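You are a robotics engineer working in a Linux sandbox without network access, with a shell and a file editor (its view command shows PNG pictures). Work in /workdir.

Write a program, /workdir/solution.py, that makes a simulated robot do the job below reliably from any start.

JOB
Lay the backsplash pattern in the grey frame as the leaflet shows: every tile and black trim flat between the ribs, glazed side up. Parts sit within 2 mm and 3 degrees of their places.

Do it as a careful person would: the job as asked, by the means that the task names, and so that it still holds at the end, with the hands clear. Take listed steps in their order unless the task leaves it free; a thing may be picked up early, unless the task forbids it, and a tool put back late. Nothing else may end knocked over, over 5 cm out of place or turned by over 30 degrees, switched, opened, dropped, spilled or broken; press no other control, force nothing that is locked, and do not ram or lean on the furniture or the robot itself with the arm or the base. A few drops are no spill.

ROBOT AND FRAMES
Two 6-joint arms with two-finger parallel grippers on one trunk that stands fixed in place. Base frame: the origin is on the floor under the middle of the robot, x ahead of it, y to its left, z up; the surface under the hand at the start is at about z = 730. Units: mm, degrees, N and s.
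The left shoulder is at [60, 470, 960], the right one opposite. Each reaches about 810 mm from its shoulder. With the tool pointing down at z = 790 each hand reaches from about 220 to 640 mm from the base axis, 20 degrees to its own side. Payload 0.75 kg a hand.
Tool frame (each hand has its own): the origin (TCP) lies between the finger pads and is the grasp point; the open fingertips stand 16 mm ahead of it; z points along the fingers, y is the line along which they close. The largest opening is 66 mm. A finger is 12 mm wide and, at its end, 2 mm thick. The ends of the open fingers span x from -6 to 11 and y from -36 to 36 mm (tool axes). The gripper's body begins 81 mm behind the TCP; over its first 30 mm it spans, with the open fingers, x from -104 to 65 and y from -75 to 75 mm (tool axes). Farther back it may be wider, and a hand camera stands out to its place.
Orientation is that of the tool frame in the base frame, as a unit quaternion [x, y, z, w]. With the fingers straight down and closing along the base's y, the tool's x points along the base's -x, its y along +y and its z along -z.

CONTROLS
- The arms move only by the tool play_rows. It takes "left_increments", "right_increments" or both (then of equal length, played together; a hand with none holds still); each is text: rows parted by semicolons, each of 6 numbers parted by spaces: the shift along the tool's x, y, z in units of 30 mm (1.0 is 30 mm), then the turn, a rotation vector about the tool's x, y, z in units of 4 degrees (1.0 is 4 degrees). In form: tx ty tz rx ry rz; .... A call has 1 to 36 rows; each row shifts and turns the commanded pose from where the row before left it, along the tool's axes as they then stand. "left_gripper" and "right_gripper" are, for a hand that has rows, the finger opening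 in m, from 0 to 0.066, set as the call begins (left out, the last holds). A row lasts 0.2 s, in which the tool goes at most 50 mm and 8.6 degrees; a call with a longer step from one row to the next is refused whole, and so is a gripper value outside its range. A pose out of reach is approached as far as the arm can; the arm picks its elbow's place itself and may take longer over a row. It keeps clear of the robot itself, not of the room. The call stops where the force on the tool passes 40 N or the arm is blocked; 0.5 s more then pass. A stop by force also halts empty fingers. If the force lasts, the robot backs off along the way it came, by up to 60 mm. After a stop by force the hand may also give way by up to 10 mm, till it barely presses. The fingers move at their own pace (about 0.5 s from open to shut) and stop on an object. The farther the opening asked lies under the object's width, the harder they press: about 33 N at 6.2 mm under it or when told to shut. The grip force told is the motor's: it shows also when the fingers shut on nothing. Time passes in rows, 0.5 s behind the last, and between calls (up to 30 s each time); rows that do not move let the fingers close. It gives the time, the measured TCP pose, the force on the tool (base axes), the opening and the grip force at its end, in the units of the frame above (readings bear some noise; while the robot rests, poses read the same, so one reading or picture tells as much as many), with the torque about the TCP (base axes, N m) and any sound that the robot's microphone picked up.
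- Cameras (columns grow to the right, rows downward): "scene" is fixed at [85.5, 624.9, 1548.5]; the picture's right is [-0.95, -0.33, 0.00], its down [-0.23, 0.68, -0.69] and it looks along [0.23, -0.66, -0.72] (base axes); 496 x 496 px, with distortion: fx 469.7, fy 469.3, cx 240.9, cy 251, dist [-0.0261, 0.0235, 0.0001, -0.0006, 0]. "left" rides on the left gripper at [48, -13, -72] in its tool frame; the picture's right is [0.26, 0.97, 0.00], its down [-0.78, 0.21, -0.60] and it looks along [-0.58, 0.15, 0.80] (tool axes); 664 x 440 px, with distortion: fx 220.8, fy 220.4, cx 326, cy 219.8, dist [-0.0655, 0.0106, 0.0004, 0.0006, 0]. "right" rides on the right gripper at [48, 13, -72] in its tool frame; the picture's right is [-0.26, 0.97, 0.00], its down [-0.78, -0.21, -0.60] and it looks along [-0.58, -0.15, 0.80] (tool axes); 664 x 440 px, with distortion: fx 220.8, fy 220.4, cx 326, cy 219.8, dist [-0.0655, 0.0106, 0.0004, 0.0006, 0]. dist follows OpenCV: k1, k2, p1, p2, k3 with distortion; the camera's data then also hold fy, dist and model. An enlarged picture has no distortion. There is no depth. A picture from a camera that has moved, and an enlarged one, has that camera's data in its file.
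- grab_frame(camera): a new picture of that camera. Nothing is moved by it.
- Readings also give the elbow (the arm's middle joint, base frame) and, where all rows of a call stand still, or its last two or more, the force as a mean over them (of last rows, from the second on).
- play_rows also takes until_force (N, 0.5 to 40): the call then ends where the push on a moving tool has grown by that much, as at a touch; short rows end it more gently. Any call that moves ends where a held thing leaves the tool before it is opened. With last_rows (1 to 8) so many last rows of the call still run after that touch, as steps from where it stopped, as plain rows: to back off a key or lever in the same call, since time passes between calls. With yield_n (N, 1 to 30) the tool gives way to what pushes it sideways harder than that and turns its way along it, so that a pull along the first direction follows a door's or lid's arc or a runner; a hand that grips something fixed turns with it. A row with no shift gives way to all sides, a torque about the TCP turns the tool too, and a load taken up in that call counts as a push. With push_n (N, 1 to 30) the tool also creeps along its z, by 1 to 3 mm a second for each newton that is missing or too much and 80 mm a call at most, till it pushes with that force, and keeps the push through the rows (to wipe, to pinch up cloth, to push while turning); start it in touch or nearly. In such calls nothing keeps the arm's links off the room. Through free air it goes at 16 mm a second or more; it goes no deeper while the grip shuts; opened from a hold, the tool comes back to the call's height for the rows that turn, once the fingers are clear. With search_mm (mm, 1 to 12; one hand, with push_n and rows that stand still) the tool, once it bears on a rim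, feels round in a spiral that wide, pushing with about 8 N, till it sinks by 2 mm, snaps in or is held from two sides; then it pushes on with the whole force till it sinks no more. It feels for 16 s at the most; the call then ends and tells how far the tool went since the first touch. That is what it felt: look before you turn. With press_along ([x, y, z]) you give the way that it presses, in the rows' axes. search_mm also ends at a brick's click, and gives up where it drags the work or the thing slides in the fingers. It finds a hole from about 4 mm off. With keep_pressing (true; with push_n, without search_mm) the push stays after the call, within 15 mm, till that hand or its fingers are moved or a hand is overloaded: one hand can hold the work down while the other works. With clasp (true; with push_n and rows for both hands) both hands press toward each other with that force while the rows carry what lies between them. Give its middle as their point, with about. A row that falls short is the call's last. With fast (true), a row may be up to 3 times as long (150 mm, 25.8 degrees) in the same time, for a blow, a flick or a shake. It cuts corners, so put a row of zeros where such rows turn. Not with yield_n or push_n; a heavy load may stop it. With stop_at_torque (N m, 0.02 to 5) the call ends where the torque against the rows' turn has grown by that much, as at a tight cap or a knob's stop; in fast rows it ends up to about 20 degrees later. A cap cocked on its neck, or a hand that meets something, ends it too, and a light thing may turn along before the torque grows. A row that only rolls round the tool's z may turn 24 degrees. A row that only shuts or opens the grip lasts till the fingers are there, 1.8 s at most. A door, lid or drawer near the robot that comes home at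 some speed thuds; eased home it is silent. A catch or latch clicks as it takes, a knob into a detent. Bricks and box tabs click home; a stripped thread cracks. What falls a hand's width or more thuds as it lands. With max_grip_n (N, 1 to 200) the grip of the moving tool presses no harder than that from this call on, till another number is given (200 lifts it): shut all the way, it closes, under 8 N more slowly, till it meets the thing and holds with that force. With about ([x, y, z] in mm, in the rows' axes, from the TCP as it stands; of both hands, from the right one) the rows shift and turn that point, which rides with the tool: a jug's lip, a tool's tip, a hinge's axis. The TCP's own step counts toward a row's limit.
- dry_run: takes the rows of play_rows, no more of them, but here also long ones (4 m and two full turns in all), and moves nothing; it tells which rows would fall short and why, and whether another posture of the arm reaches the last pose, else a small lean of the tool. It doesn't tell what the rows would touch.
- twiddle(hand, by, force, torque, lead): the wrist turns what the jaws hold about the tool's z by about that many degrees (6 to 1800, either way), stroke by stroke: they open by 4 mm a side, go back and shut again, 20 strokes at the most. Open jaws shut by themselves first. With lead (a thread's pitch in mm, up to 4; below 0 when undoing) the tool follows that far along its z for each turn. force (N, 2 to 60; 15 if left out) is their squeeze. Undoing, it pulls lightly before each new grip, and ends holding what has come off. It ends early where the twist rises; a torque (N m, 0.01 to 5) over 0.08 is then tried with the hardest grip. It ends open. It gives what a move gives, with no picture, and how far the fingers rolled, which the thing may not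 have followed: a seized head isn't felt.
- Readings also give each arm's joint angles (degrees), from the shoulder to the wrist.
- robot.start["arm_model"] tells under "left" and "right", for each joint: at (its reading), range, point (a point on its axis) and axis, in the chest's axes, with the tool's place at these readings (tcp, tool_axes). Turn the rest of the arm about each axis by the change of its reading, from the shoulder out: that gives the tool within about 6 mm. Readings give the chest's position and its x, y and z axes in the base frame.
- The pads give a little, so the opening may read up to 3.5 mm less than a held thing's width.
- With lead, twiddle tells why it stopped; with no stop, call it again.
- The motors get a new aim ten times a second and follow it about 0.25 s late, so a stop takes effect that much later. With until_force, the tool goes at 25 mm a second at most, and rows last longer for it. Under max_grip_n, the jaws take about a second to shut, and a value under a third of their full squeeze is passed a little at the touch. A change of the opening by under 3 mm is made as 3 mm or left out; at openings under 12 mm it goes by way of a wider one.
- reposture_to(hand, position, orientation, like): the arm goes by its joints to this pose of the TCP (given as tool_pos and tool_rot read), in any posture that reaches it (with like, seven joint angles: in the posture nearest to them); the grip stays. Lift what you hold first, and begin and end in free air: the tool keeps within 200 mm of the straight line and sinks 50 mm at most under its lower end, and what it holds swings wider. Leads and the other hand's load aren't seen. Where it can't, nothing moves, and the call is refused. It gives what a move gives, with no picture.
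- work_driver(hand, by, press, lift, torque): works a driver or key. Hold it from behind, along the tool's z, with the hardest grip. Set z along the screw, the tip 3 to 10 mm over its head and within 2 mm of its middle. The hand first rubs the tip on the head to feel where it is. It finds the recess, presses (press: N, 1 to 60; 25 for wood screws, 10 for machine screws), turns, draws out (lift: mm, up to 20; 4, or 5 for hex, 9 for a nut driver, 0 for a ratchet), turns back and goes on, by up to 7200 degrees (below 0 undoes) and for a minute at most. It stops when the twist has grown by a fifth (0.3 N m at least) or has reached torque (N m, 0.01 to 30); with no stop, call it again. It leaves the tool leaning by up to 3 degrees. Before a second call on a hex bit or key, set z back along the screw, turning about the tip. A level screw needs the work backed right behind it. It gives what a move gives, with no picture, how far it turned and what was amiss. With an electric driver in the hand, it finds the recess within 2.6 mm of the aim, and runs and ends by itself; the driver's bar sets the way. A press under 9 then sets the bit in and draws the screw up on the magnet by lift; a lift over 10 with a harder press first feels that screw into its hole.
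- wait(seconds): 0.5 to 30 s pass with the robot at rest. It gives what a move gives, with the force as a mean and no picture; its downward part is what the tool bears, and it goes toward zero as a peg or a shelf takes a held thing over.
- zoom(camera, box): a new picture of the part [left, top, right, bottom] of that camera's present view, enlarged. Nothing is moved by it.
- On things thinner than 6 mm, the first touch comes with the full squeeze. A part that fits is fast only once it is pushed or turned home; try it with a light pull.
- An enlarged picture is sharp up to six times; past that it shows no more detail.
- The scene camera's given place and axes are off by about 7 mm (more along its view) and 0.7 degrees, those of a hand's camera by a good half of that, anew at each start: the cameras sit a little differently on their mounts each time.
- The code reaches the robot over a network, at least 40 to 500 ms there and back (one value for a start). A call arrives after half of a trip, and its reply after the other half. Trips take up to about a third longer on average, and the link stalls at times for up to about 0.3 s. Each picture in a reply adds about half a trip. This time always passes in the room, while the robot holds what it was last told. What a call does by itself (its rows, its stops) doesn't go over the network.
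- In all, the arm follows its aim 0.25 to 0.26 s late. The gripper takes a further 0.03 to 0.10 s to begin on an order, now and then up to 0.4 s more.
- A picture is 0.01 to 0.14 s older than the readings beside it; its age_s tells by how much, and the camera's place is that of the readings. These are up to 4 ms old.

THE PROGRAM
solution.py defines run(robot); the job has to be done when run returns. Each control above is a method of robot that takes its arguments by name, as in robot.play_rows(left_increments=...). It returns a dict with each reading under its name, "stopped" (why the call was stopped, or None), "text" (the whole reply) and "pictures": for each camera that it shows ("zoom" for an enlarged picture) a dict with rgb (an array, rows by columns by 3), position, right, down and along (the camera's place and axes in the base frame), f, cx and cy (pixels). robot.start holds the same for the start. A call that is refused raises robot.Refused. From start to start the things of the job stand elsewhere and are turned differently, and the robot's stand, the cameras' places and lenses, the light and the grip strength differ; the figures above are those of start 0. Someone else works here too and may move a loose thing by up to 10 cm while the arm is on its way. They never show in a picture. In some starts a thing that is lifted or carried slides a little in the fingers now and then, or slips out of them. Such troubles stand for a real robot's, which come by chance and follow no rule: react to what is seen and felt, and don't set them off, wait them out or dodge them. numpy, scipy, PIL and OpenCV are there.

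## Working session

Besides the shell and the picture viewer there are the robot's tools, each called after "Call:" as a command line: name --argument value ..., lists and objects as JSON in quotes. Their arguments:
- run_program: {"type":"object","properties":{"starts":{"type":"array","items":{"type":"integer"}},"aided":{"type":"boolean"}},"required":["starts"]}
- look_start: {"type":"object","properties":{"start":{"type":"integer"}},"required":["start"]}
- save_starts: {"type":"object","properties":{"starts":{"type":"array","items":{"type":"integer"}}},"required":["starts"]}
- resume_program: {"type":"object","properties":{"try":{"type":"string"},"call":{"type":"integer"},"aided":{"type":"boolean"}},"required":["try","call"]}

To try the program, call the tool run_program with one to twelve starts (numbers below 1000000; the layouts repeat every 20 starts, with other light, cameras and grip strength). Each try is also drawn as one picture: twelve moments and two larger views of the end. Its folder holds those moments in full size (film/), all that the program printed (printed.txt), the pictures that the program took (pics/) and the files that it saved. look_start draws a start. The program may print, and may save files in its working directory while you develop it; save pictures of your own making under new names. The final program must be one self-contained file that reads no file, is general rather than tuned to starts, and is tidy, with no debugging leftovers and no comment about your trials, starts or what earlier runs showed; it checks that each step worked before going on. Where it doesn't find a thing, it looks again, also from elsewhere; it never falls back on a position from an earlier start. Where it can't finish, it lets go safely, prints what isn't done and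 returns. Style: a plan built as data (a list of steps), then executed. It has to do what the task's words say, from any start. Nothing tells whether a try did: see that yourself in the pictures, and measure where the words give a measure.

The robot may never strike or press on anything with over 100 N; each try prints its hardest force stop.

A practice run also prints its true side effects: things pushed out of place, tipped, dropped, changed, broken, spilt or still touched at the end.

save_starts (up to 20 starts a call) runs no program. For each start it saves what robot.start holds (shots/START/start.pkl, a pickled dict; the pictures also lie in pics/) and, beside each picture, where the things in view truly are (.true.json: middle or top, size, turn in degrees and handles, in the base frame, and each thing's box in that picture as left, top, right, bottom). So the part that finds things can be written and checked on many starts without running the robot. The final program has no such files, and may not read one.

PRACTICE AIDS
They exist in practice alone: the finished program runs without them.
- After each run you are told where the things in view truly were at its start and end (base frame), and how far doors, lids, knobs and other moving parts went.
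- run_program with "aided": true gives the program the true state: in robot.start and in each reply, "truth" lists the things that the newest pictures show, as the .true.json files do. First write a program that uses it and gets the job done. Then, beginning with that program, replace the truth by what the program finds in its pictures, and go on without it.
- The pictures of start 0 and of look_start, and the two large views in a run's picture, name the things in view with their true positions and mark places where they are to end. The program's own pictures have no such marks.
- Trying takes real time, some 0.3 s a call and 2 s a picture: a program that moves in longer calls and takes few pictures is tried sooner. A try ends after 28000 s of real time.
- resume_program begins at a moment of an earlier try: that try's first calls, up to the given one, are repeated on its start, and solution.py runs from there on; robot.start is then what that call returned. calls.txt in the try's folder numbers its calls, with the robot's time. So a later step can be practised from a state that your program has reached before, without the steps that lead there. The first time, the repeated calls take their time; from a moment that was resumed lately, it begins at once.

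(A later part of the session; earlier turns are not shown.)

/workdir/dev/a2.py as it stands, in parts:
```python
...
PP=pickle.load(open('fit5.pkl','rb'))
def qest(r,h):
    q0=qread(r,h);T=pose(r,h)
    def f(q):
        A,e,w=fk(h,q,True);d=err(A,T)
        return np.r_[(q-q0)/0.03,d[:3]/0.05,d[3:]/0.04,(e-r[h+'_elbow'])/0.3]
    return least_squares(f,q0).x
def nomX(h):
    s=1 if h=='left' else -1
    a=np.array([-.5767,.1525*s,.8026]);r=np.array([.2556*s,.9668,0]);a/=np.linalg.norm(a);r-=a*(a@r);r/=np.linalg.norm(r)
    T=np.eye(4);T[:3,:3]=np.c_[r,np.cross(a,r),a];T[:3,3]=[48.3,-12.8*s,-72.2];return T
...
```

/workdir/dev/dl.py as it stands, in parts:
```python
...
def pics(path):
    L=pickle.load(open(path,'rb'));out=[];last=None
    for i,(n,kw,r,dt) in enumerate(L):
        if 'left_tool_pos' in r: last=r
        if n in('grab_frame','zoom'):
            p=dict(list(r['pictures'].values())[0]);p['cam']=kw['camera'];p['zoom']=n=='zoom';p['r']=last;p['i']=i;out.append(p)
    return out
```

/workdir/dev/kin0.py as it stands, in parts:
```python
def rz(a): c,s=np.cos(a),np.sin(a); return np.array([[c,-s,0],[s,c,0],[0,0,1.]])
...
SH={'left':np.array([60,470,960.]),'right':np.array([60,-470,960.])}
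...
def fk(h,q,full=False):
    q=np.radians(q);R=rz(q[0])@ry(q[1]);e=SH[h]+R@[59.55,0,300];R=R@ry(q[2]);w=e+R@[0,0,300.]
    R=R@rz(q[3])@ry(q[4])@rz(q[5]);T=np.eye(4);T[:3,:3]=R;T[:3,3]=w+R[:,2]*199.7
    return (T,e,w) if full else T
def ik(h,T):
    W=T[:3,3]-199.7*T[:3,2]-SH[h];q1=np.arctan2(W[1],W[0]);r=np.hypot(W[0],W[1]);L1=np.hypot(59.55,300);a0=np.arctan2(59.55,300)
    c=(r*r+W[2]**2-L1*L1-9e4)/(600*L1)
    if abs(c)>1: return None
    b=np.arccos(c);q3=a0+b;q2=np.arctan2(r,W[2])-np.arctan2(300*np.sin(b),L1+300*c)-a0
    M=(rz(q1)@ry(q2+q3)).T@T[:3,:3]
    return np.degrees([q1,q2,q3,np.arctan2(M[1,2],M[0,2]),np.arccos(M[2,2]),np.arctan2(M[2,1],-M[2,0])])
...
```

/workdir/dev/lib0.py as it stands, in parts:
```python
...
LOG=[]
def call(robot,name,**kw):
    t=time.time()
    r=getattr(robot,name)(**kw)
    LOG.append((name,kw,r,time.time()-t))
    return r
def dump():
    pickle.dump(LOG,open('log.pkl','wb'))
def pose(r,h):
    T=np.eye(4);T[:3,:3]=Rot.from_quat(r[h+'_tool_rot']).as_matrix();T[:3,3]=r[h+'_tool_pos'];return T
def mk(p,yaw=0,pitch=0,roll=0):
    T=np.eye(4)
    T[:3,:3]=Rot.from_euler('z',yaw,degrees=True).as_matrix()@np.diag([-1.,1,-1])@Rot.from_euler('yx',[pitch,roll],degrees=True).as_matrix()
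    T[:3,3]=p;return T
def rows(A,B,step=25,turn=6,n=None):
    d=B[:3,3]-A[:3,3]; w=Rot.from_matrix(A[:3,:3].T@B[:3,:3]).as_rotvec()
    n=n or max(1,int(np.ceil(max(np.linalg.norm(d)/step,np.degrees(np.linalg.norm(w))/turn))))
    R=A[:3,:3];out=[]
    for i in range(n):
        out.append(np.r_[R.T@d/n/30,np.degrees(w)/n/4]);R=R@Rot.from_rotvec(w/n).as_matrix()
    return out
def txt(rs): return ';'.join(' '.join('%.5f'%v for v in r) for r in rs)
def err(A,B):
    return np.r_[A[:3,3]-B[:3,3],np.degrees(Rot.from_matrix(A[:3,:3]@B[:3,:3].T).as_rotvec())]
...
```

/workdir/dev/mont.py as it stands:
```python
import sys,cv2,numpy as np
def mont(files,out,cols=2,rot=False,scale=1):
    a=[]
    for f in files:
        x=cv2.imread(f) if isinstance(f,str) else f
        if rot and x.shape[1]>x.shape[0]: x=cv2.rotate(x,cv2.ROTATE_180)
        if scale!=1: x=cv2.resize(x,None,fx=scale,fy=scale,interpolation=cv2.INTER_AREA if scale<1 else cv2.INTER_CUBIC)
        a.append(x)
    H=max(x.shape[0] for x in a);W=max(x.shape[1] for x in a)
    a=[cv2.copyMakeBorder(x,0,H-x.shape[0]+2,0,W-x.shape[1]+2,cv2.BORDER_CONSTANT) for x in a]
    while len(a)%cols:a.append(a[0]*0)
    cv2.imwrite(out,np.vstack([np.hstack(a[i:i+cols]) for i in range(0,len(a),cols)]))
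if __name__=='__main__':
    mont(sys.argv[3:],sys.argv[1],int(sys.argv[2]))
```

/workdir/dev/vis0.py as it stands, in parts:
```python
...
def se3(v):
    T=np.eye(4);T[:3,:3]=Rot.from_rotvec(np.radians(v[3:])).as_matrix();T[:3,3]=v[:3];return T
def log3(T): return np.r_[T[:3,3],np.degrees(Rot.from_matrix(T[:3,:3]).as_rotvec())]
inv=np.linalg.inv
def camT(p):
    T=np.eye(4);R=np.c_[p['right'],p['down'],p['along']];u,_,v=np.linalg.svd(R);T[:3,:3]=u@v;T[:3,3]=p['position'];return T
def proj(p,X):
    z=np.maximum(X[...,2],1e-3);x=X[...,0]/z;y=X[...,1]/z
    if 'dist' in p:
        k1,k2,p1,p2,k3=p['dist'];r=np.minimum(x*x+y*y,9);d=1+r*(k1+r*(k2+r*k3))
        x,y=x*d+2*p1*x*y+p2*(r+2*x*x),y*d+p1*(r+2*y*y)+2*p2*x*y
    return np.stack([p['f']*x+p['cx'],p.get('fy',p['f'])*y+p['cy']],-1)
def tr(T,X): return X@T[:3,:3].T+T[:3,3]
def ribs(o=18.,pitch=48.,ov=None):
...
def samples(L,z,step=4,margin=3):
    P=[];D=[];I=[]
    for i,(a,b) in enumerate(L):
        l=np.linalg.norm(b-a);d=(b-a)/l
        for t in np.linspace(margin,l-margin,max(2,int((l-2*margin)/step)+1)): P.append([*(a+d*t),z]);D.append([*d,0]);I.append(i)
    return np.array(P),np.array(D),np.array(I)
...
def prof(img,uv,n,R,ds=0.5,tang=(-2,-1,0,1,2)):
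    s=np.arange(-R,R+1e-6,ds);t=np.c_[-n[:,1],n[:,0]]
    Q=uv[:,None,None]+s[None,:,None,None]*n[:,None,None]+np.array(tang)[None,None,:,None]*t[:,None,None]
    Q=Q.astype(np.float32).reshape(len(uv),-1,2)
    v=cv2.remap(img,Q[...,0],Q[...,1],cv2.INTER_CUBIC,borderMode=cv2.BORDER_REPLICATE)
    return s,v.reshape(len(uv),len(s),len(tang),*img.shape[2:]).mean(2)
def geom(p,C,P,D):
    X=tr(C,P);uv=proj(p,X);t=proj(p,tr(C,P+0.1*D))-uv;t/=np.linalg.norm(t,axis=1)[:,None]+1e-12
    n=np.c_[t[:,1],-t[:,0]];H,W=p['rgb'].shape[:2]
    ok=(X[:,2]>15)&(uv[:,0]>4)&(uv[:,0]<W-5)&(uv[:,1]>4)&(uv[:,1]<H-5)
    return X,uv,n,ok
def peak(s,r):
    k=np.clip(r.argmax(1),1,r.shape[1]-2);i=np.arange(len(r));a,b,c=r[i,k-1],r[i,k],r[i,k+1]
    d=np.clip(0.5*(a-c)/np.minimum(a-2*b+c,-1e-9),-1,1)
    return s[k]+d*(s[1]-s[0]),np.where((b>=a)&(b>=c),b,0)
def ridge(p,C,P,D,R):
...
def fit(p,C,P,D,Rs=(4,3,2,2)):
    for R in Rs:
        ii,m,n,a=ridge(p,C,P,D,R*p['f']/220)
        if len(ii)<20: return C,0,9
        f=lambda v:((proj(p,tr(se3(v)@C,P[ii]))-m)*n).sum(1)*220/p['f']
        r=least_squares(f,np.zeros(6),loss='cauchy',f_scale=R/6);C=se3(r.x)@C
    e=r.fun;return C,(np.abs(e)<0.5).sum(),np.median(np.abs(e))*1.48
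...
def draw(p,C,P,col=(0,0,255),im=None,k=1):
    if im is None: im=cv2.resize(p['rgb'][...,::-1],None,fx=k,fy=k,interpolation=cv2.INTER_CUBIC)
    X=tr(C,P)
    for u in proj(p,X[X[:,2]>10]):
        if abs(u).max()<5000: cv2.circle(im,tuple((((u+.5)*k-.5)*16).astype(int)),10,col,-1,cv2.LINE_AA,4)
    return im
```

```bash
cd /workdir/dev; cat > a3.py <<'EOF'
from a2 import *
import matplotlib
EOF
python3 -c "import matplotlib" 2>&1; cat > a3.py <<'EOF'
from a2 import *
L=pickle.load(open('../runs/005_start3/log.pkl','rb'))
for h in SH:
    S=[p for p in PP if p['cam']==h and not p['zoom'] and p['n']>170 and not(p['n']==186)]
    Q=[qest(p['r'],h) for p in S]
    def cmdof(p):
        i=p['i']
        while 'cmd' not in L[i][1]: i-=1
        return ik(h,L[i][1]['cmd'][1])
    E=np.array([cmdof(p)-q for p,q in zip(S,Q)])
    QC=np.array([ik(h,camT(p)@inv(nomX(h))) for p in S])
    def res(v):
        F=se3([405+v[13],40+v[14],754+v[12],0,0,0])
        return np.array([err(F@inv(p['C']),fk(h,q+v[:6])@nomX(h)@se3(v[6:12])) for p,q in zip(S,QC)])
    r=least_squares(lambda v:np.r_[(res(v)/[.1,.1,.1,.04,.04,.04]).ravel(),v/np.r_[[3]*6,[5]*3,[.5]*3,5,.3,.3]],np.zeros(15));v=r.x
    print(v)
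    F=se3([405+v[13],40+v[14],754+v[12],0,0,0])
    QT=np.array([ik(h,F@inv(p['C'])@inv(nomX(h)@se3(v[6:12])))-v[:6] for p in S])
    for k in list(range(0,26))+list(range(44,50)): print(k,'cmd-q',E[k],'cam-q',QC[k]-Q[k],'true-cam',QT[k]-QC[k])
    print('corr',[np.polyfit(E[:,j],(QT-QC)[:,j],1)[0].round(2) for j in range(6)],[np.polyfit(E[:,j],(QC-Q)[:,j],1)[0].round(2) for j in range(6)])
EOF
python3 a3.py
```

```text
Traceback (most recent call last):
  File "<string>", line 1, in <module>
    import matplotlib
ModuleNotFoundError: No module named 'matplotlib'
[ 0.13  0.11 -0.15 -0.16  1.07  0.09  0.26  0.92  0.16  0.19  0.34  0.25 -0.42 -3.23 -0.46]
0 cmd-q [-0.06  0.52 -0.48  0.   -0.15 -0.28] cam-q [-0.03 -0.16  0.25  0.02 -0.11 -0.01] true-cam [ 0.02 -0.13  0.26  0.03 -0.28  0.04]
1 cmd-q [-0.06  0.29 -0.08 -0.03 -0.3   0.21] cam-q [-0.03 -0.17  0.21 -0.01 -0.06 -0.  ] true-cam [ 0.02 -0.11  0.24  0.01 -0.25  0.07]
2 cmd-q [-0.04  0.23  0.04 -0.02 -0.36  0.22] cam-q [-0.03 -0.18  0.2   0.01 -0.07 -0.01] true-cam [ 0.02 -0.11  0.25  0.04 -0.27  0.05]
3 cmd-q [-0.05  0.2   0.09 -0.02 -0.35  0.22] cam-q [-0.04 -0.13  0.15 -0.01 -0.05 -0.02] true-cam [ 0.02 -0.14  0.24  0.06 -0.22  0.05]
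4 cmd-q [-0.05  0.15  0.18 -0.02 -0.43  0.22] cam-q [-0.05 -0.15  0.22 -0.02 -0.13 -0.02] true-cam [ 0.04 -0.1   0.18  0.04 -0.17  0.07]
5 cmd-q [-0.03  0.13  0.2  -0.02 -0.41  0.22] cam-q [-0.04 -0.14  0.19 -0.01 -0.1  -0.01] true-cam [ 0.03 -0.15  0.27  0.05 -0.24  0.05]
6 cmd-q [ 0.27 -0.83  0.27 -0.34 -0.15  0.77] cam-q [-0.04 -0.18  0.28 -0.03 -0.23  0.07] true-cam [-0.02 -0.07  0.08  0.04 -0.02 -0.12]
7 cmd-q [-0.27  0.37 -0.32  0.05 -0.3  -0.09] cam-q [-0.01 -0.1   0.01 -0.14 -0.03  0.04] true-cam [ 0.04  0.05 -0.09 -0.1   0.13  0.12]
8 cmd-q [-0.15 -0.01  0.25 -0.4  -0.4  -0.31] cam-q [-0.03 -0.19  0.26 -0.01 -0.09 -0.05] true-cam [ 0.02  0.06 -0.11 -0.02  0.01  0.04]
9 cmd-q [ 0.11  0.02  0.3   0.13 -0.84  0.03] cam-q [-0.09 -0.19  0.3   0.21 -0.4  -0.16] true-cam [-0.04  0.02 -0.04  0.1   0.03 -0.05]
10 cmd-q [ 0.11 -1.25  1.19 -0.05 -0.87  0.37] cam-q [-0.02 -0.27  0.38 -0.03 -0.15  0.05] true-cam [ 0.04  0.06 -0.15 -0.08  0.17  0.1 ]
11 cmd-q [ 0.2   0.37  0.52 -0.15 -0.03  0.38] cam-q [ 0.01 -0.14  0.15 -0.15  0.02  0.11] true-cam [ 0.05 -0.    0.14 -0.18 -0.22  0.14]
12 cmd-q [-0.07  0.65 -0.71  0.31  0.13 -0.34] cam-q [-0.11 -0.03  0.05  0.13 -0.07 -0.12] true-cam [ 0.08  0.09 -0.2  -0.14  0.14  0.18]
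13 cmd-q [ 0.07 -0.89  0.22 -0.35  0.01 -0.  ] cam-q [-0.02 -0.24  0.37 -0.04 -0.16 -0.08] true-cam [ 0.02  0.05 -0.09 -0.01  0.08  0.05]
14 cmd-q [ 0.05  0.44 -0.3  -0.56 -0.72  0.54] cam-q [-0.03 -0.09  0.14 -0.25 -0.15  0.17] true-cam [ 0.03  0.01 -0.05 -0.07  0.11  0.07]
15 cmd-q [ 0.2   0.31 -0.07 -0.29 -0.48  0.37] cam-q [ 0.09 -0.2   0.27 -0.3  -0.12  0.32] true-cam [ 0.02  0.02 -0.04 -0.05  0.04  0.03]
16 cmd-q [-0.15 -0.04  0.58  0.03 -0.54 -0.06] cam-q [ 0.   -0.19  0.25 -0.07 -0.11  0.09] true-cam [ 0.02 -0.01  0.05 -0.08 -0.03  0.1 ]
17 cmd-q [-0.16 -0.39  0.41  0.19 -0.39 -0.1 ] cam-q [-0.04 -0.23  0.32 -0.08 -0.14  0.08] true-cam [ 0.01  0.04 -0.03 -0.04  0.04  0.04]
18 cmd-q [ 0.16 -0.04 -0.25  0.05 -0.11  0.24] cam-q [ 0.   -0.23  0.32 -0.09 -0.17  0.09] true-cam [ 0.01  0.04 -0.05 -0.04  0.05  0.05]
19 cmd-q [ 0.2  -0.38  0.32 -0.1  -0.23  0.26] cam-q [ 0.02 -0.12  0.22 -0.09 -0.14  0.13] true-cam [ 0.02 -0.03  0.02 -0.05  0.08  0.06]
20 cmd-q [-0.08 -0.01 -0.37  0.06  0.07 -0.15] cam-q [-0.   -0.13  0.21 -0.1  -0.12  0.04] true-cam [ 0.02 -0.01 -0.02 -0.06  0.1   0.07]
21 cmd-q [-0.08  0.35 -0.46  0.2  -0.02 -0.02] cam-q [-0.03 -0.16  0.26 -0.07 -0.18  0.1 ] true-cam [ 0.01  0.01 -0.05 -0.06  0.09  0.06]
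22 cmd-q [ 0.17 -0.04  0.28  0.05 -0.33  0.34] cam-q [-0.04 -0.15  0.27 -0.06 -0.19  0.09] true-cam [ 0.04 -0.01 -0.03 -0.11  0.09  0.09]
23 cmd-q [ 0.18 -0.51  0.    0.08 -0.01  0.19] cam-q [-0.05 -0.14  0.2  -0.02 -0.15 -0.02] true-cam [ 0.04 -0.01 -0.02 -0.11  0.09  0.12]
24 cmd-q [ 0.15 -0.04  0.28  0.05 -0.43  0.24] cam-q [-0.05 -0.19  0.32 -0.05 -0.21  0.02] true-cam [ 0.02  0.06 -0.14 -0.04  0.17  0.05]
25 cmd-q [ 0.25  0.17  0.45  0.27 -0.32 -0.17] cam-q [-0.02 -0.21  0.25  0.02 -0.06 -0.03] true-cam [-0.02 -0.02  0.01 -0.03 -0.02  0.01]
44 cmd-q [ 0.26 -1.38  1.07 -0.65 -0.79  0.73] cam-q [ 0.   -0.24  0.33 -0.26 -0.16  0.15] true-cam [-0.03 -0.04  0.09  0.05 -0.08 -0.07]
45 cmd-q [ 0.14  0.2   0.57 -0.31 -0.86 -0.06] cam-q [-0.05 -0.11  0.1  -0.03  0.1  -0.08] true-cam [-0.05 -0.05  0.02  0.08 -0.01 -0.09]
46 cmd-q [ 0.23  0.52 -0.62 -0.47 -0.23  0.31] cam-q [-0.02 -0.02 -0.15 -0.02  0.02 -0.03] true-cam [-0.09 -0.08  0.19  0.19 -0.17 -0.12]
47 cmd-q [-0.06 -1.36  0.7   0.05 -0.61 -0.25] cam-q [-0.04 -0.27  0.55 -0.04 -0.29  0.02] true-cam [-0.03  0.    0.05  0.11 -0.06 -0.13]
48 cmd-q [ 0.07  0.31 -0.05 -0.19 -0.21 -0.31] cam-q [-0.03 -0.08  0.16  0.01 -0.05 -0.17] true-cam [-0.03  0.05 -0.12  0.01  0.08 -0.05]
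49 cmd-q [ 0.06 -0.08  0.07  0.37 -0.47 -0.42] cam-q [-0.07 -0.18  0.27  0.23 -0.13 -0.16] true-cam [ 0.03  0.06 -0.06 -0.06  0.03  0.11]
corr [np.float64(-0.02), np.float64(-0.03), np.float64(-0.02), np.float64(-0.13), np.float64(-0.03), np.float64(-0.01)] [np.float64(0.08), np.float64(0.05), np.float64(0.16), np.float64(0.33), np.float64(0.15), np.float64(0.32)]
[ 1.26 -0.25  0.05 -3.01 -1.26  1.34 -0.52  0.73  0.08  0.35 -0.02  0.04  0.95  3.85 -2.28]
0 cmd-q [-0.12 -0.09  0.34  0.02 -0.43  0.03] cam-q [-0.   -0.05  0.13 -0.04 -0.07  0.19] true-cam [ 0.02  0.04 -0.07 -0.06  0.08  0.06]
1 cmd-q [-0.1  -0.2   0.6   0.02 -0.57  0.04] cam-q [ 0.   -0.07  0.17 -0.04 -0.11  0.19] true-cam [ 0.01  0.08 -0.16 -0.04  0.15  0.04]
2 cmd-q [-0.08 -0.29  0.84  0.03 -0.66  0.04] cam-q [ 0.04 -0.09  0.28 -0.02 -0.16  0.18] true-cam [ 0.    0.17 -0.36 -0.05  0.29  0.08]
3 cmd-q [-0.07 -0.32  0.85  0.01 -0.63  0.05] cam-q [ 0.05 -0.07  0.27 -0.04 -0.16  0.19] true-cam [-0.    0.21 -0.44 -0.03  0.36  0.06]
4 cmd-q [-0.08 -0.38  0.82 -0.03 -0.66  0.05] cam-q [ 0.04 -0.02  0.07 -0.07 -0.06  0.22] true-cam [-0.02 -0.03  0.1  -0.03 -0.03  0.02]
5 cmd-q [-0.07 -0.35  0.73 -0.   -0.59  0.05] cam-q [ 0.03  0.01  0.06 -0.04 -0.04  0.21] true-cam [ 0.01  0.02 -0.   -0.05  0.04  0.03]
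6 cmd-q [-0.14 -1.37  0.6   0.19 -0.65 -0.37] cam-q [ 0.04 -0.05  0.16 -0.07 -0.17  0.16] true-cam [-0.06  0.07 -0.17  0.14  0.1  -0.15]
7 cmd-q [ 0.16 -1.12  0.51 -0.07 -0.11 -0.2 ] cam-q [ 0.14  0.04  0.12 -0.29 -0.    0.31] true-cam [-0.02 -0.02 -0.08  0.27  0.01 -0.25]
8 cmd-q [-0.2   0.44 -0.15  0.21 -0.79 -0.05] cam-q [ 0.04  0.03  0.04  0.   -0.12  0.27] true-cam [-0.05 -0.05  0.    0.37 -0.02 -0.36]
9 cmd-q [-0.11 -1.12  0.16  0.16 -0.48  0.18] cam-q [ 0.05  0.02  0.04 -0.15 -0.04  0.39] true-cam [-0.06  0.02  0.04  0.02 -0.1  -0.13]
10 cmd-q [-0.01  0.01  0.39  0.47 -0.79 -0.41] cam-q [ 0.01  0.03  0.   -0.03  0.01  0.11] true-cam [-0.08  0.12 -0.28  0.17  0.21 -0.11]
11 cmd-q [-0.23  0.14  0.35 -0.11 -0.16  0.18] cam-q [ 0.02 -0.01  0.1  -0.13 -0.04  0.22] true-cam [ 0.02  0.01 -0.04  0.02  0.05  0.05]
12 cmd-q [ 0.07 -1.41 -0.21  0.65 -0.12 -0.69] cam-q [ 0.06 -0.1   0.16 -0.05 -0.08  0.13] true-cam [-0.06  0.17 -0.38  0.13  0.26 -0.15]
13 cmd-q [ 0.18  0.29  0.04 -0.14 -0.17 -0.12] cam-q [ 0.09  0.03  0.04 -0.27 -0.03  0.28] true-cam [ 0.12 -0.   -0.01 -0.02  0.01  0.06]
14 cmd-q [-0.28 -0.22 -0.29  0.33 -0.09 -0.49] cam-q [ 0.02 -0.03  0.11 -0.11 -0.05  0.18] true-cam [ 0.05  0.03 -0.03 -0.12  0.02  0.1 ]
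15 cmd-q [ 0.03 -0.51  0.25  0.28 -0.37 -0.14] cam-q [ 0.04 -0.04  0.19 -0.11 -0.14  0.25] true-cam [ 0.05  0.09 -0.17 -0.11  0.16  0.11]
16 cmd-q [ 0.15 -0.75  0.17  0.27 -0.34 -0.18] cam-q [ 0.03  0.    0.09 -0.08 -0.05  0.2 ] true-cam [ 0.07  0.    0.03 -0.11 -0.06  0.1 ]
17 cmd-q [-0.16 -0.44 -0.36  0.32 -0.16 -0.43] cam-q [ 0.03 -0.    0.07 -0.08 -0.06  0.21] true-cam [ 0.08  0.02 -0.02 -0.13 -0.    0.13]
18 cmd-q [ 0.02  0.01 -0.52  0.31  0.05 -0.31] cam-q [ 0.04 -0.01  0.02 -0.11  0.01  0.22] true-cam [ 0.04  0.01  0.02 -0.1  -0.02  0.1 ]
19 cmd-q [-0.18 -0.45  0.36  0.3  -0.37 -0.45] cam-q [ 0.04 -0.02  0.07 -0.11 -0.03  0.23] true-cam [ 0.03 -0.01  0.07 -0.1  -0.07  0.08]
20 cmd-q [-0.37 -0.86  0.49  0.28 -0.52 -0.57] cam-q [ 0.   -0.02  0.13 -0.09 -0.07  0.17] true-cam [ 0.07  0.01  0.02 -0.12 -0.03  0.11]
21 cmd-q [-0.17 -0.38 -0.36  0.3  -0.1  -0.43] cam-q [ 0.01 -0.01  0.09 -0.09 -0.03  0.17] true-cam [ 0.06 -0.    0.07 -0.12 -0.09  0.12]
22 cmd-q [-0.16 -0.8  -0.25  0.35 -0.04 -0.45] cam-q [ 0.05 -0.05  0.05 -0.1   0.03  0.2 ] true-cam [ 0.05  0.02  0.04 -0.15 -0.08  0.12]
23 cmd-q [-0.18 -0.33  0.11  0.3  -0.32 -0.35] cam-q [ 0.    0.01  0.08 -0.09 -0.07  0.16] true-cam [ 0.06 -0.    0.04 -0.13 -0.02  0.13]
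24 cmd-q [-0.03  0.01  0.28  0.01 -0.77 -0.04] cam-q [ 0.04  0.18 -0.35 -0.18  0.14  0.19] true-cam [-0.08  0.08 -0.25  0.23  0.23 -0.05]
25 cmd-q [ 0.27 -1.43  0.63 -0.28 -0.66  0.35] cam-q [ 0.05 -0.21  0.42 -0.18 -0.4   0.32] true-cam [-0.04  0.    0.01  0.05  0.02 -0.01]
44 cmd-q [ 0.07  0.26 -0.09 -0.16 -0.22  0.45] cam-q [ 0.06  0.08 -0.19 -0.06  0.15  0.19] true-cam [-0.04 -0.01 -0.06  0.15  0.03 -0.09]
45 cmd-q [-0.06 -0.19  0.65  0.05 -0.82 -0.46] cam-q [ 0.01  0.07 -0.09 -0.03  0.03  0.05] true-cam [-0.02  0.03  0.06 -0.03 -0.1  -0.06]
46 cmd-q [ 0.09 -1.28  1.05  0.39 -1.19 -0.51] cam-q [ 0.   -0.08  0.34  0.14 -0.22  0.01] true-cam [ 0.03  0.1  -0.07 -0.06 -0.11  0.04]
47 cmd-q [ 0.21 -0.16  0.54 -0.07 -0.56  0.28] cam-q [ 0.06  0.17 -0.31 -0.13  0.34  0.29] true-cam [-0.05 -0.1   0.22  0.05 -0.12  0.01]
48 cmd-q [-0.19 -1.5   1.15  0.08 -0.58 -0.29] cam-q [-0.   -0.04  0.16 -0.01 -0.06  0.1 ] true-cam [ 0.01  0.02  0.02 -0.05 -0.11 -0.04]
49 cmd-q [-0.1   0.1  -0.22  0.18 -0.05  0.08] cam-q [ 0.03  0.04  0.04  0.   -0.09  0.16] true-cam [-0.01 -0.31  0.57  0.06 -0.38  0.01]
corr [np.float64(-0.04), np.float64(0.01), np.float64(0.0), np.float64(-0.1), np.float64(-0.04), np.float64(-0.02)] [np.float64(0.08), np.float64(0.05), np.float64(0.13), np.float64(0.17), np.float64(0.14), np.float64(0.2)]
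```

```bash
cd /workdir/dev; cat > a4.py <<'EOF'
from a2 import *
from mont import mont
def ray(p,u,v): return np.array([(u-p['cx'])/p['f'],(v-p['cy'])/p['f'],1])
X=nomX('left')@se3([.39,1.07,.3,.16,.25,.19])
p=PP[1]
for (u,v),y in(((117,116),-33),((114,179),-33),((545,217),33),((518,267),33),((40,330),-33),((552,441),33)):
    d=X[:3,:3]@ray(p,u,v);print(X[:3,3]+d*(y-X[1,3])/d[1])
def fl(g,w):
    xa,za,xb,zb,t,sx1,sy1,sx2,sy2,dy,dx2,dz2,dy3=g;out=[]
    for s in(-1,1):
        V1=np.array([xa,dy,za]);V2=V1+[dx2,t,dz2];V3=np.array([xb,dy+dy3,zb])
        for a,b,sg,n in((V2+np.array([sx2,sy2,-1])*28,V2,1,20),(V2,V1,1,3),(V1,V3,1,10),(V3,V3+np.array([sx1,sy1,-1])*30,1,20)):
            ts=np.linspace(0,1,n+2)[1:-1] if n>3 else np.array([.4,.5,.6])
            P=a+ts[:,None]*(b-a);D=np.tile((b-a)/np.linalg.norm(b-a),(n,1));P[:,1]=s*(P[:,1]+w/2);D[:,1]*=s
            out.append((P,D*-s))
    return np.vstack([o[0] for o in out]),np.vstack([o[1] for o in out])
def step(p,C,P,D,R):
    X,uv,n,ok=geom(p,C,P,D);ii=np.where(ok)[0]
    s,v=prof(p['rgb'].astype(np.float32).mean(2),uv[ii],n[ii],R+4,tang=(-1,0,1))
    r=gaussian_filter1d(v,2,axis=1,order=1)*2;k=np.abs(s)<=R
    lg=gaussian_filter1d(np.log(v+10),2,axis=1,order=1)
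    o,a=peak(s[k],r[:,k]);g=a>6
    return ii[g],(uv[ii]+o[:,None]*n[ii])[g],n[ii][g]
if __name__=='__main__':
    g=np.array([6,16,-6,16,1.5,-.1,0,.3,.4,0,0,0,0.])
    S=[PP[i] for i in list(range(1,12,2))+list(range(74,85,2))]
    XX={'left':X,'right':nomX('right')@se3([-.3,.75,.09,.28,-.1,0])}
    ims=[draw(p,inv(XX[p['cam']]),fl(g,p['r'][p['cam']+'_opening'])[0]) for p in (S[0],S[4],S[6],S[9])]
    mont(ims,'../v/a.png');print([p['r'][p['cam']+'_opening'] for p in S])
EOF
python3 a4.py
```

```text
[  6.97 -33.    18.37]
[ -3.67 -33.    19.23]
[ 8.36 33.   16.32]
[-1.5  33.   16.63]
[ -7.94 -33.   -12.74]
[ -8.51  33.   -14.86]
[66.0, 56.1, 45.0, 30.1, 14.9, 66.0, 66.0, 56.1, 45.0, 30.1, 14.9, 66.0]
```

View /workdir/v/a.png

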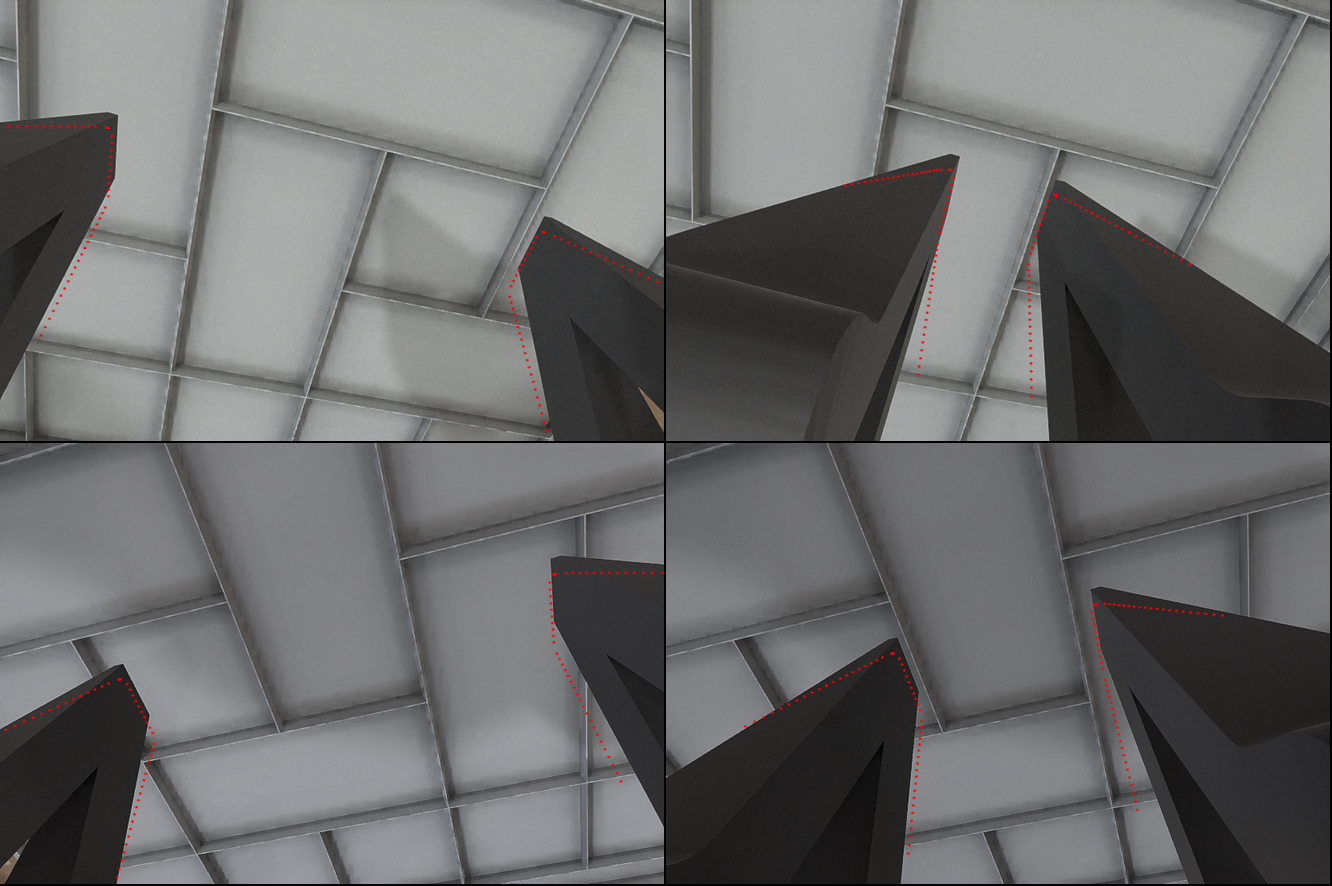

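```bash
cd /workdir/dev; cat > a5.py <<'EOF'
from a4 import *
def fl2(G,w):
    A=fl(G[:13],w);B=fl(G[13:],w);n=len(A[0])//2
    return np.vstack([A[0][:n],B[0][n:]]),np.vstack([A[1][:n],B[1][n:]])
g0=np.array([7.5,17,-3,17,1.5,-.2,0,.3,.4,0,0,0,0.]);G=np.r_[g0,g0]
S=[dict(PP[i],k=0) for i in range(1,12,2)]+[dict(PP[i],k=1) for i in range(74,85,2)]
P4=pics('../runs/004_start0/log.pkl');S+=[dict(p,k=2) for p in P4 if p['zoom'] and p['cam']=='left' and p['f']<600 and p['r']['left_opening']>10]
V=np.array([[.39,1.07,.3,.16,.25,.19],[-.3,.75,.09,.28,-.1,0],[0,0,0,0,0,0.]])
prior=V.copy()
def CC(p,V): return inv(nomX(p['cam'])@se3(V[p['k']]))
W=lambda p:p['r'][p['cam']+'_opening']
for R in(25,15,8,5,3,3):
    M=[step(p,CC(p,V),*fl2(G,W(p)),R) for p in S]
    def res(v):
        G=v[:26];V=v[26:].reshape(-1,6)
        return np.concatenate([((proj(p,tr(CC(p,V),fl2(G,W(p))[0][ii]))-m)*n).sum(1) for p,(ii,m,n) in zip(S,M)])
    sg=np.array([3,3,3,3,1,.3,.3,.3,.3,1,.3,.5,.3]*2)
    r=least_squares(lambda v:np.r_[res(v),(v[:26]-np.r_[g0,g0])/sg*.3,((v[26:].reshape(-1,6)-prior)/[[.5,.5,.5,.1,.1,.1]]/[[1],[1],[8]]).ravel()*.3],np.r_[G,V.ravel()],loss='soft_l1',f_scale=R/6)
    G=r.x[:26];V=r.x[26:].reshape(-1,6);print(R,len(res(r.x)),np.median(np.abs(res(r.x))))
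print(G.reshape(2,-1).round(3).tolist(),V,sep='\n')
mont([draw(p,CC(p,V),fl2(G,W(p))[0]) for p in (S[0],S[4],S[6],S[9],S[12],S[13])],'../v/a.png')
EOF
python3 a5.py
```

```text
[  6.97 -33.    18.37]
[ -3.67 -33.    19.23]
[ 8.36 33.   16.32]
[-1.5  33.   16.63]
[ -7.94 -33.   -12.74]
[ -8.51  33.   -14.86]
25 1376 0.24596220956324416
15 1370 0.19666037403050315
8 1376 0.1769588655535167
5 1360 0.16631515334835645
3 1372 0.16364845175672016
3 1370 0.16227907223261012
[[7.791, 17.402, -2.093, 17.112, 1.553, -0.367, 0.103, 0.194, 0.444, -0.372, -0.114, 0.394, -0.142], [7.795, 17.373, -2.03, 16.97, 1.607, -0.369, 0.101, 0.195, 0.441, 0.418, -0.122, 0.375, -0.152]]
[[ 0.24  1.08  0.02  0.1   0.29  0.55]
 [-0.22  0.72  0.43  0.28 -0.18  0.  ]
 [-2.7   2.36 -7.25  0.02  0.64  0.09]]
```

View /workdir/v/a.png

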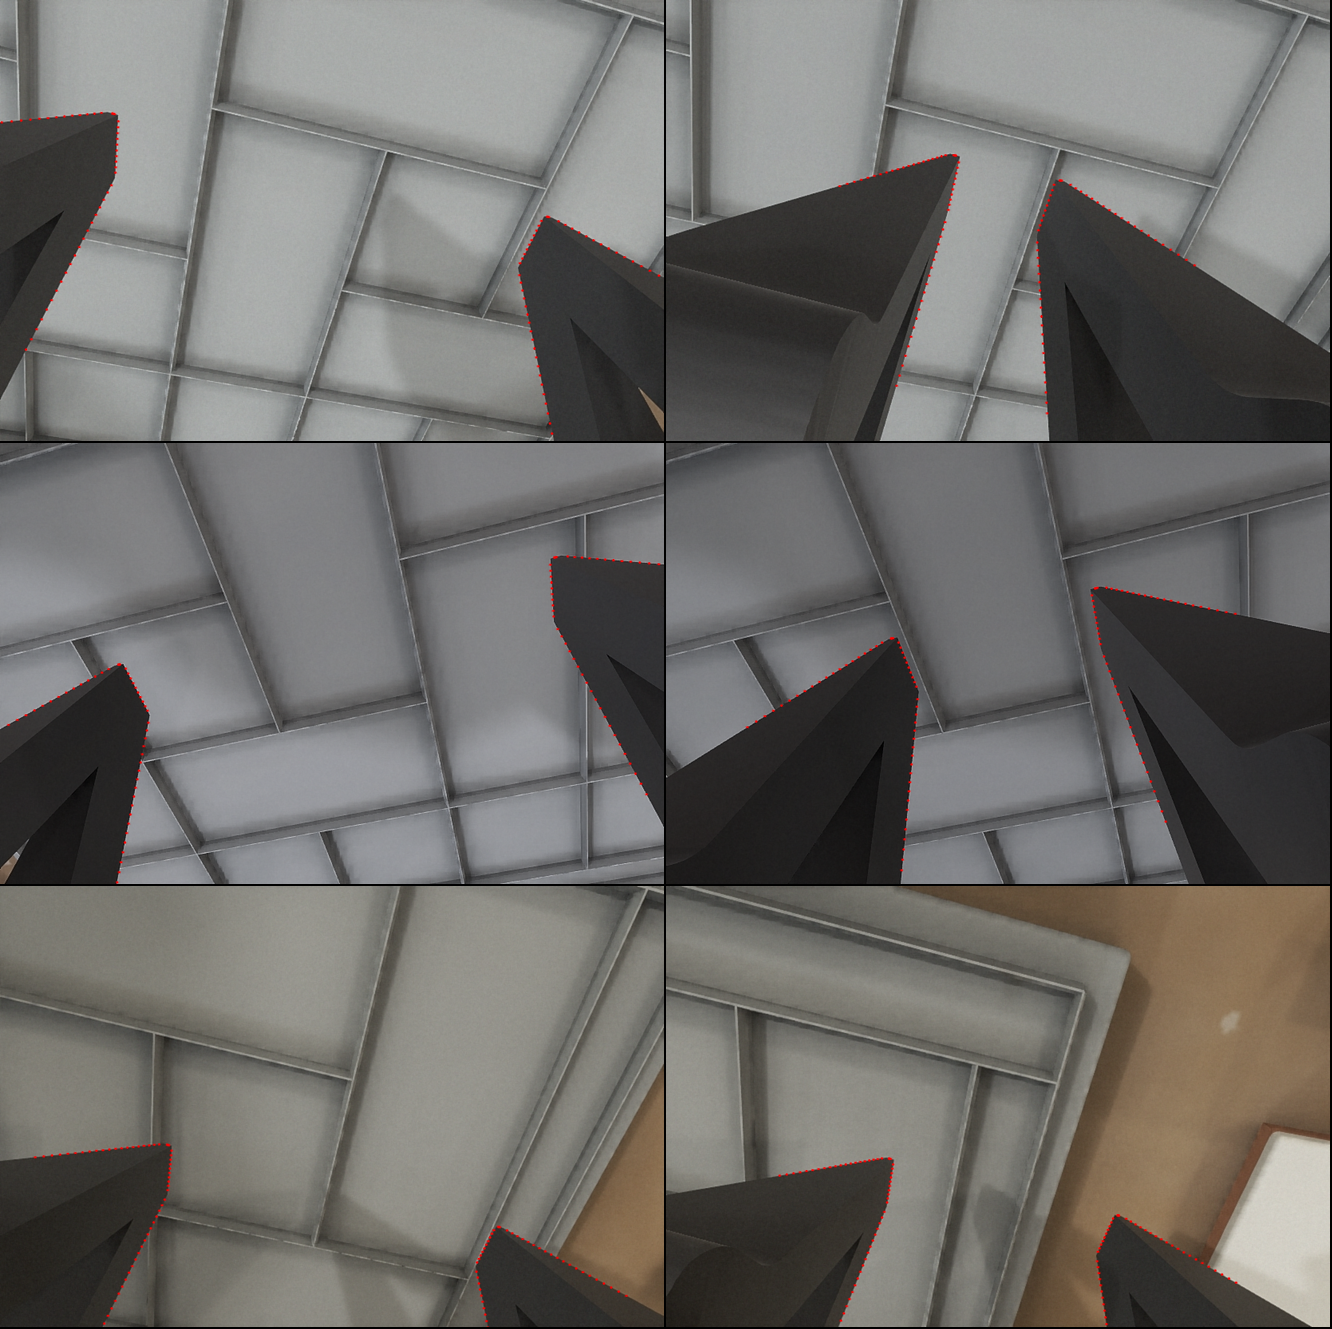

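```bash
cd /workdir/dev; cat > a6.py <<'EOF'
from a2 import *
from mont import mont
P,D,I=samples(ribs(19),5)
ims=[]
def rect(cx,cy,a,b,z,yaw=0,st=2):
    c=np.array([[a,b],[-a,b],[-a,-b],[a,-b]])@rz(np.radians(yaw))[:2,:2].T+[cx,cy]
    return samples(np.array([[c[i],c[(i+1)%4]] for i in range(4)]),z,st,0)[0]
for j in(59,60,133,132):
    p=PP[j];C=p['C']
    C,n,e=fit(p,C,P,D,(2,1.5,1)) if j in(59,) else (C,0,0)
    print(j,n,e)
    im=draw(p,C,samples(ribs(19),5,3)[0])
    draw(p,C,samples(ribs(19),0,3)[0],(0,255,0),im)
    draw(p,C,rect(0,0,121,169,0),(255,0,0),im);draw(p,C,rect(0,0,121,169,-12),(255,255,0),im)
    ims.append(im)
mont(ims,'../v/a.png')
EOF
python3 a6.py
```

```text
59 0 9
60 0 0
133 0 0
132 0 0
```

View /workdir/v/a.png

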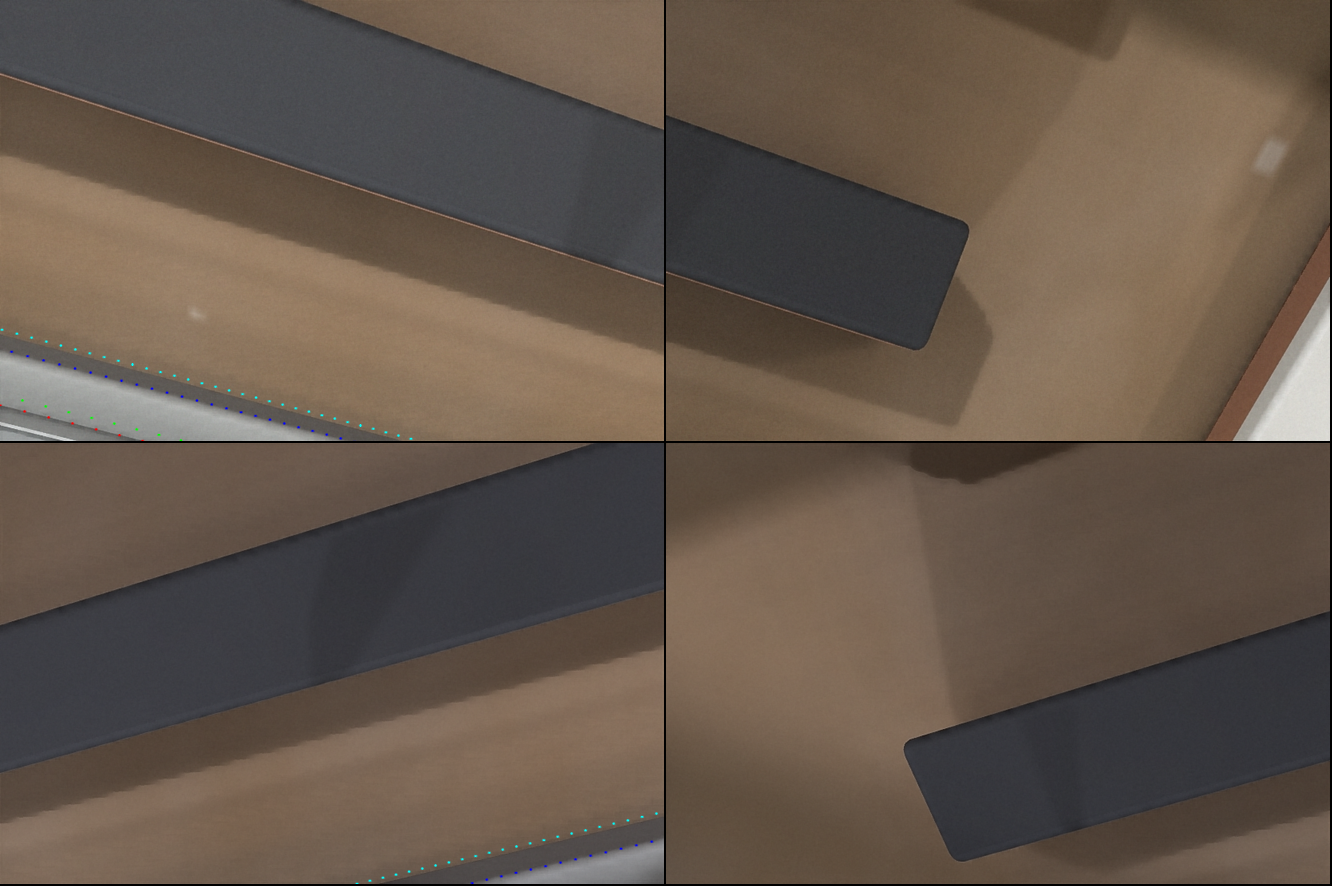

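```bash
cd /workdir/dev; cat > a7.py <<'EOF'
from a2 import *
from mont import mont
S=[p for p in PP if not p['zoom'] and p['n']>170 and p['n']!=186]
# outer ribs: offset and height for each side
for name,seg,nrm in(('near',((-114,-150),(-114,150)),(-1,0)),('far',((114,-150),(114,150)),(1,0)),('left',((-100,162),(100,162)),(0,1)),('right',((-100,-162),(100,-162)),(0,-1))):
    P,D,I=samples(np.array([seg],float),5);M=[ridge(p,p['C'],P,D,2.5) for p in S]
    f=lambda v:np.concatenate([((proj(p,tr(p['C'],P[ii]+[nrm[0]*v[0],nrm[1]*v[0],v[1]]))-m)*n).sum(1) for p,(ii,m,n,a) in zip(S,M) if len(ii)>10])
    r=least_squares(f,[0,0],loss='cauchy',f_scale=.3);print(name,r.x,len(r.fun),np.median(np.abs(r.fun)))
# cross profiles in strong zooms
P,D,I=samples(ribs(18),5)
ims=[]
for j in(61,71,67,144):
    p=PP[j];C,n,e=fit(p,p['C'],P,D,(2,1,.7));print(j,n,e,log3(C@inv(p['C'])))
    L=ribs(18);nr=np.c_[-(L[:,1]-L[:,0])[:,1],(L[:,1]-L[:,0])[:,0]];nr/=np.linalg.norm(nr,axis=1)[:,None]
    cam=inv(C)[:2,3];sg=np.sign(((cam-L[:,0])*nr).sum(1))
    im=draw(p,C,samples(L+.5*(nr*sg[:,None])[:,None],0,4)[0],(0,255,0))
    draw(p,C,samples(L+.5*(nr*sg[:,None])[:,None],5,4)[0],(0,0,255),im)
    draw(p,C,samples(L-.5*(nr*sg[:,None])[:,None],5,4)[0],(0,0,255),im)
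    ims.append(im)
mont(ims,'../v/a.png')
EOF
python3 a7.py
```

```text
near [-1.   -0.05] 920 0.147236522436869
far [-0.66 -0.19] 3915 0.20686512169098717
left [-0.77 -0.27] 1461 0.24201487505414154
right [-1.07  0.13] 1725 0.14111719630994726
61 42 0.039259362458380125 [ 2.62 -8.53 -1.91 -3.87 -1.18 -0.88]
71 30 0.015007373703072393 [ 0.95  0.08  0.53  0.1  -0.2  -0.09]
67 61 0.029874034167740215 [ 1.42 -2.03  7.52  0.09  0.3   0.09]
144 38 0.019956678239189844 [ 0.2  -0.06  0.22 -0.03 -0.06 -0.06]
```

View /workdir/v/a.png

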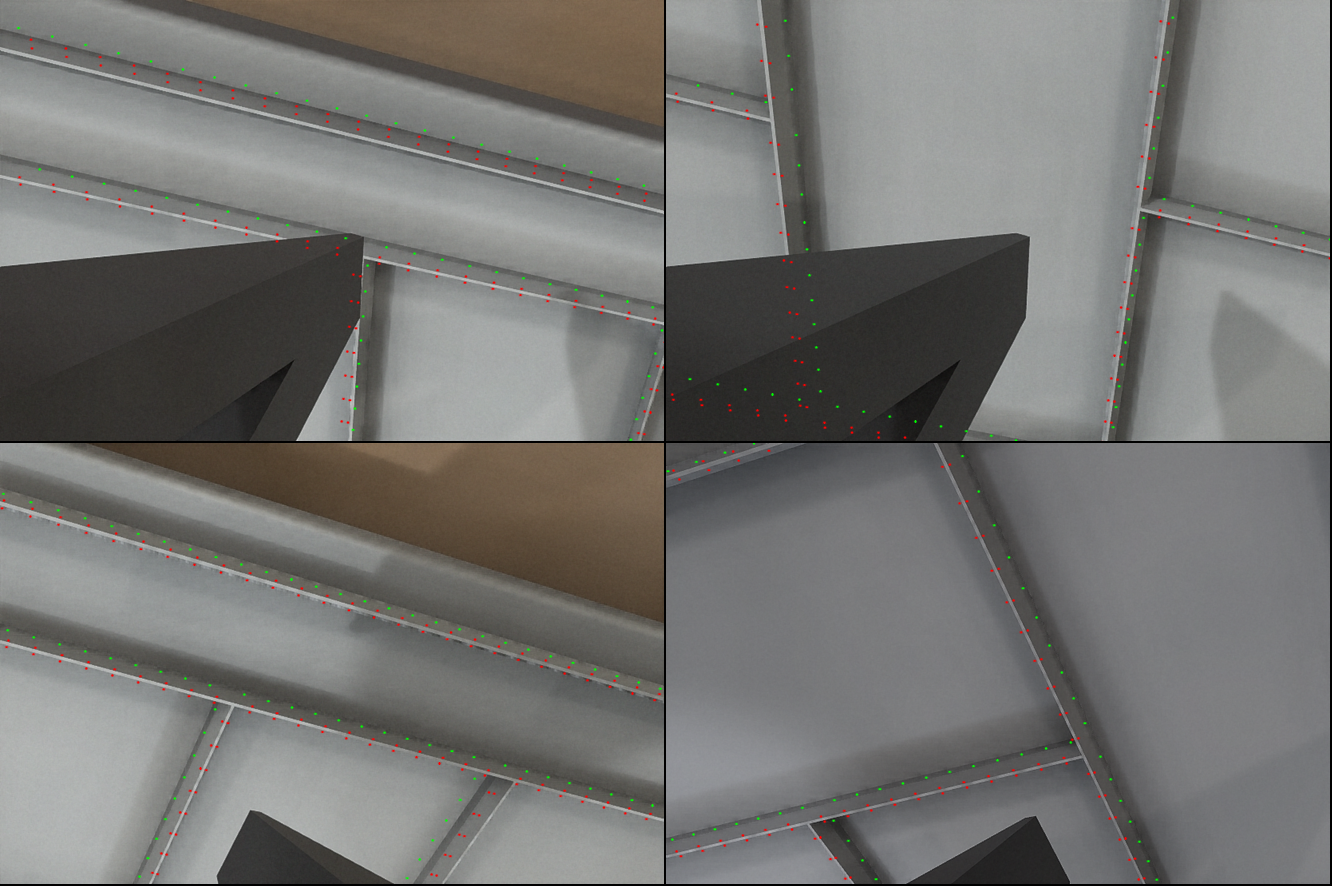

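```bash
cd /workdir/dev; cat > e3.py <<'EOF'
def run(robot):
    LOG.append(('start',{},robot.start,0))
    cmd={h:pose(robot.start,h) for h in SH}
    def go(h,T,g=None,hold=0,n=None,tag='',**kw):
        rs=rows(cmd[h],T,step=35,turn=8,n=n)+[np.zeros(6)]*hold
        if g is not None: kw[h+'_gripper']=g
        r=call(robot,'play_rows',**{h+'_increments':txt(rs)},**kw)
        cmd[h]=T;LOG[-1][1].update(cmd=(h,T),tag=tag)
        return r
    def pic(h): call(robot,'grab_frame',camera=h)
    go('right',mk([330,-330,1000]))
    h='left'
    for name,T in(('A',mk([400,120,830])),('B',mk([520,40,850],0,-30))):
        go(h,T);go(h,T);q0=ik(h,T);amp=np.array([.08,.2,.2,.15,.15,.15])
        seq=list(range(0,8))+[7,7]+list(range(7,-8,-1))+[-7,-7]+list(range(-7,1))
        for k in seq: go(h,fk(h,q0+amp*k),tag=name)
        for k in(7,-7,5,-5,6,-6,7,7,7,0):go(h,fk(h,q0+amp*k),tag=name+'j',hold=0)
    dq=np.array([0.38,0.26,-0.44,-0.14,1.21,0.36])
    def true(T): return fk(h,ik(h,T)-dq)
    go(h,true(mk([380,150,830])),g=0)
    go(h,true(mk([385,160,790])));go(h,cmd[h]);pic(h)
    # touch the floor of a cell
    T=true(mk([385,160,755]));r=go(h,T,until_force=5,n=12);print(r['text'])
    r=go(h,cmd[h]);print('after',r['left_tool_pos'],r['left_ft_force'],T[:3,3])
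    cmd[h]=pose(r,h);T=cmd[h].copy();T[2,3]+=10;r=go(h,T);print('up10',r['left_tool_pos'],r['left_ft_force'],T[:3,3])
    T=cmd[h].copy();T[2,3]+=10;r=go(h,T);print('up10',r['left_tool_pos'],r['left_ft_force'],T[:3,3])
    # pull the frame by a rib
    go(h,true(mk([345,90,800])))
    go(h,true(mk([335,88,780])));r=go(h,true(mk([335,88,773])));r=go(h,cmd[h]);pic(h);print(r['left_tool_pos'])
    for i in range(14):
        T=cmd[h].copy();T[0,3]-=3;r=go(h,T,hold=2);print(T[:3,3],r['left_tool_pos'],r['left_mean force'],r['stopped'])
        if r['stopped']:break
    pic(h)
    T=cmd[h].copy();T[0,3]+=8;go(h,T);T=T.copy();T[2,3]+=50;go(h,T);pic(h)
    dump()
EOF
cat lib0.py e3.py > ../solution.py
```

```text
(no output)
```

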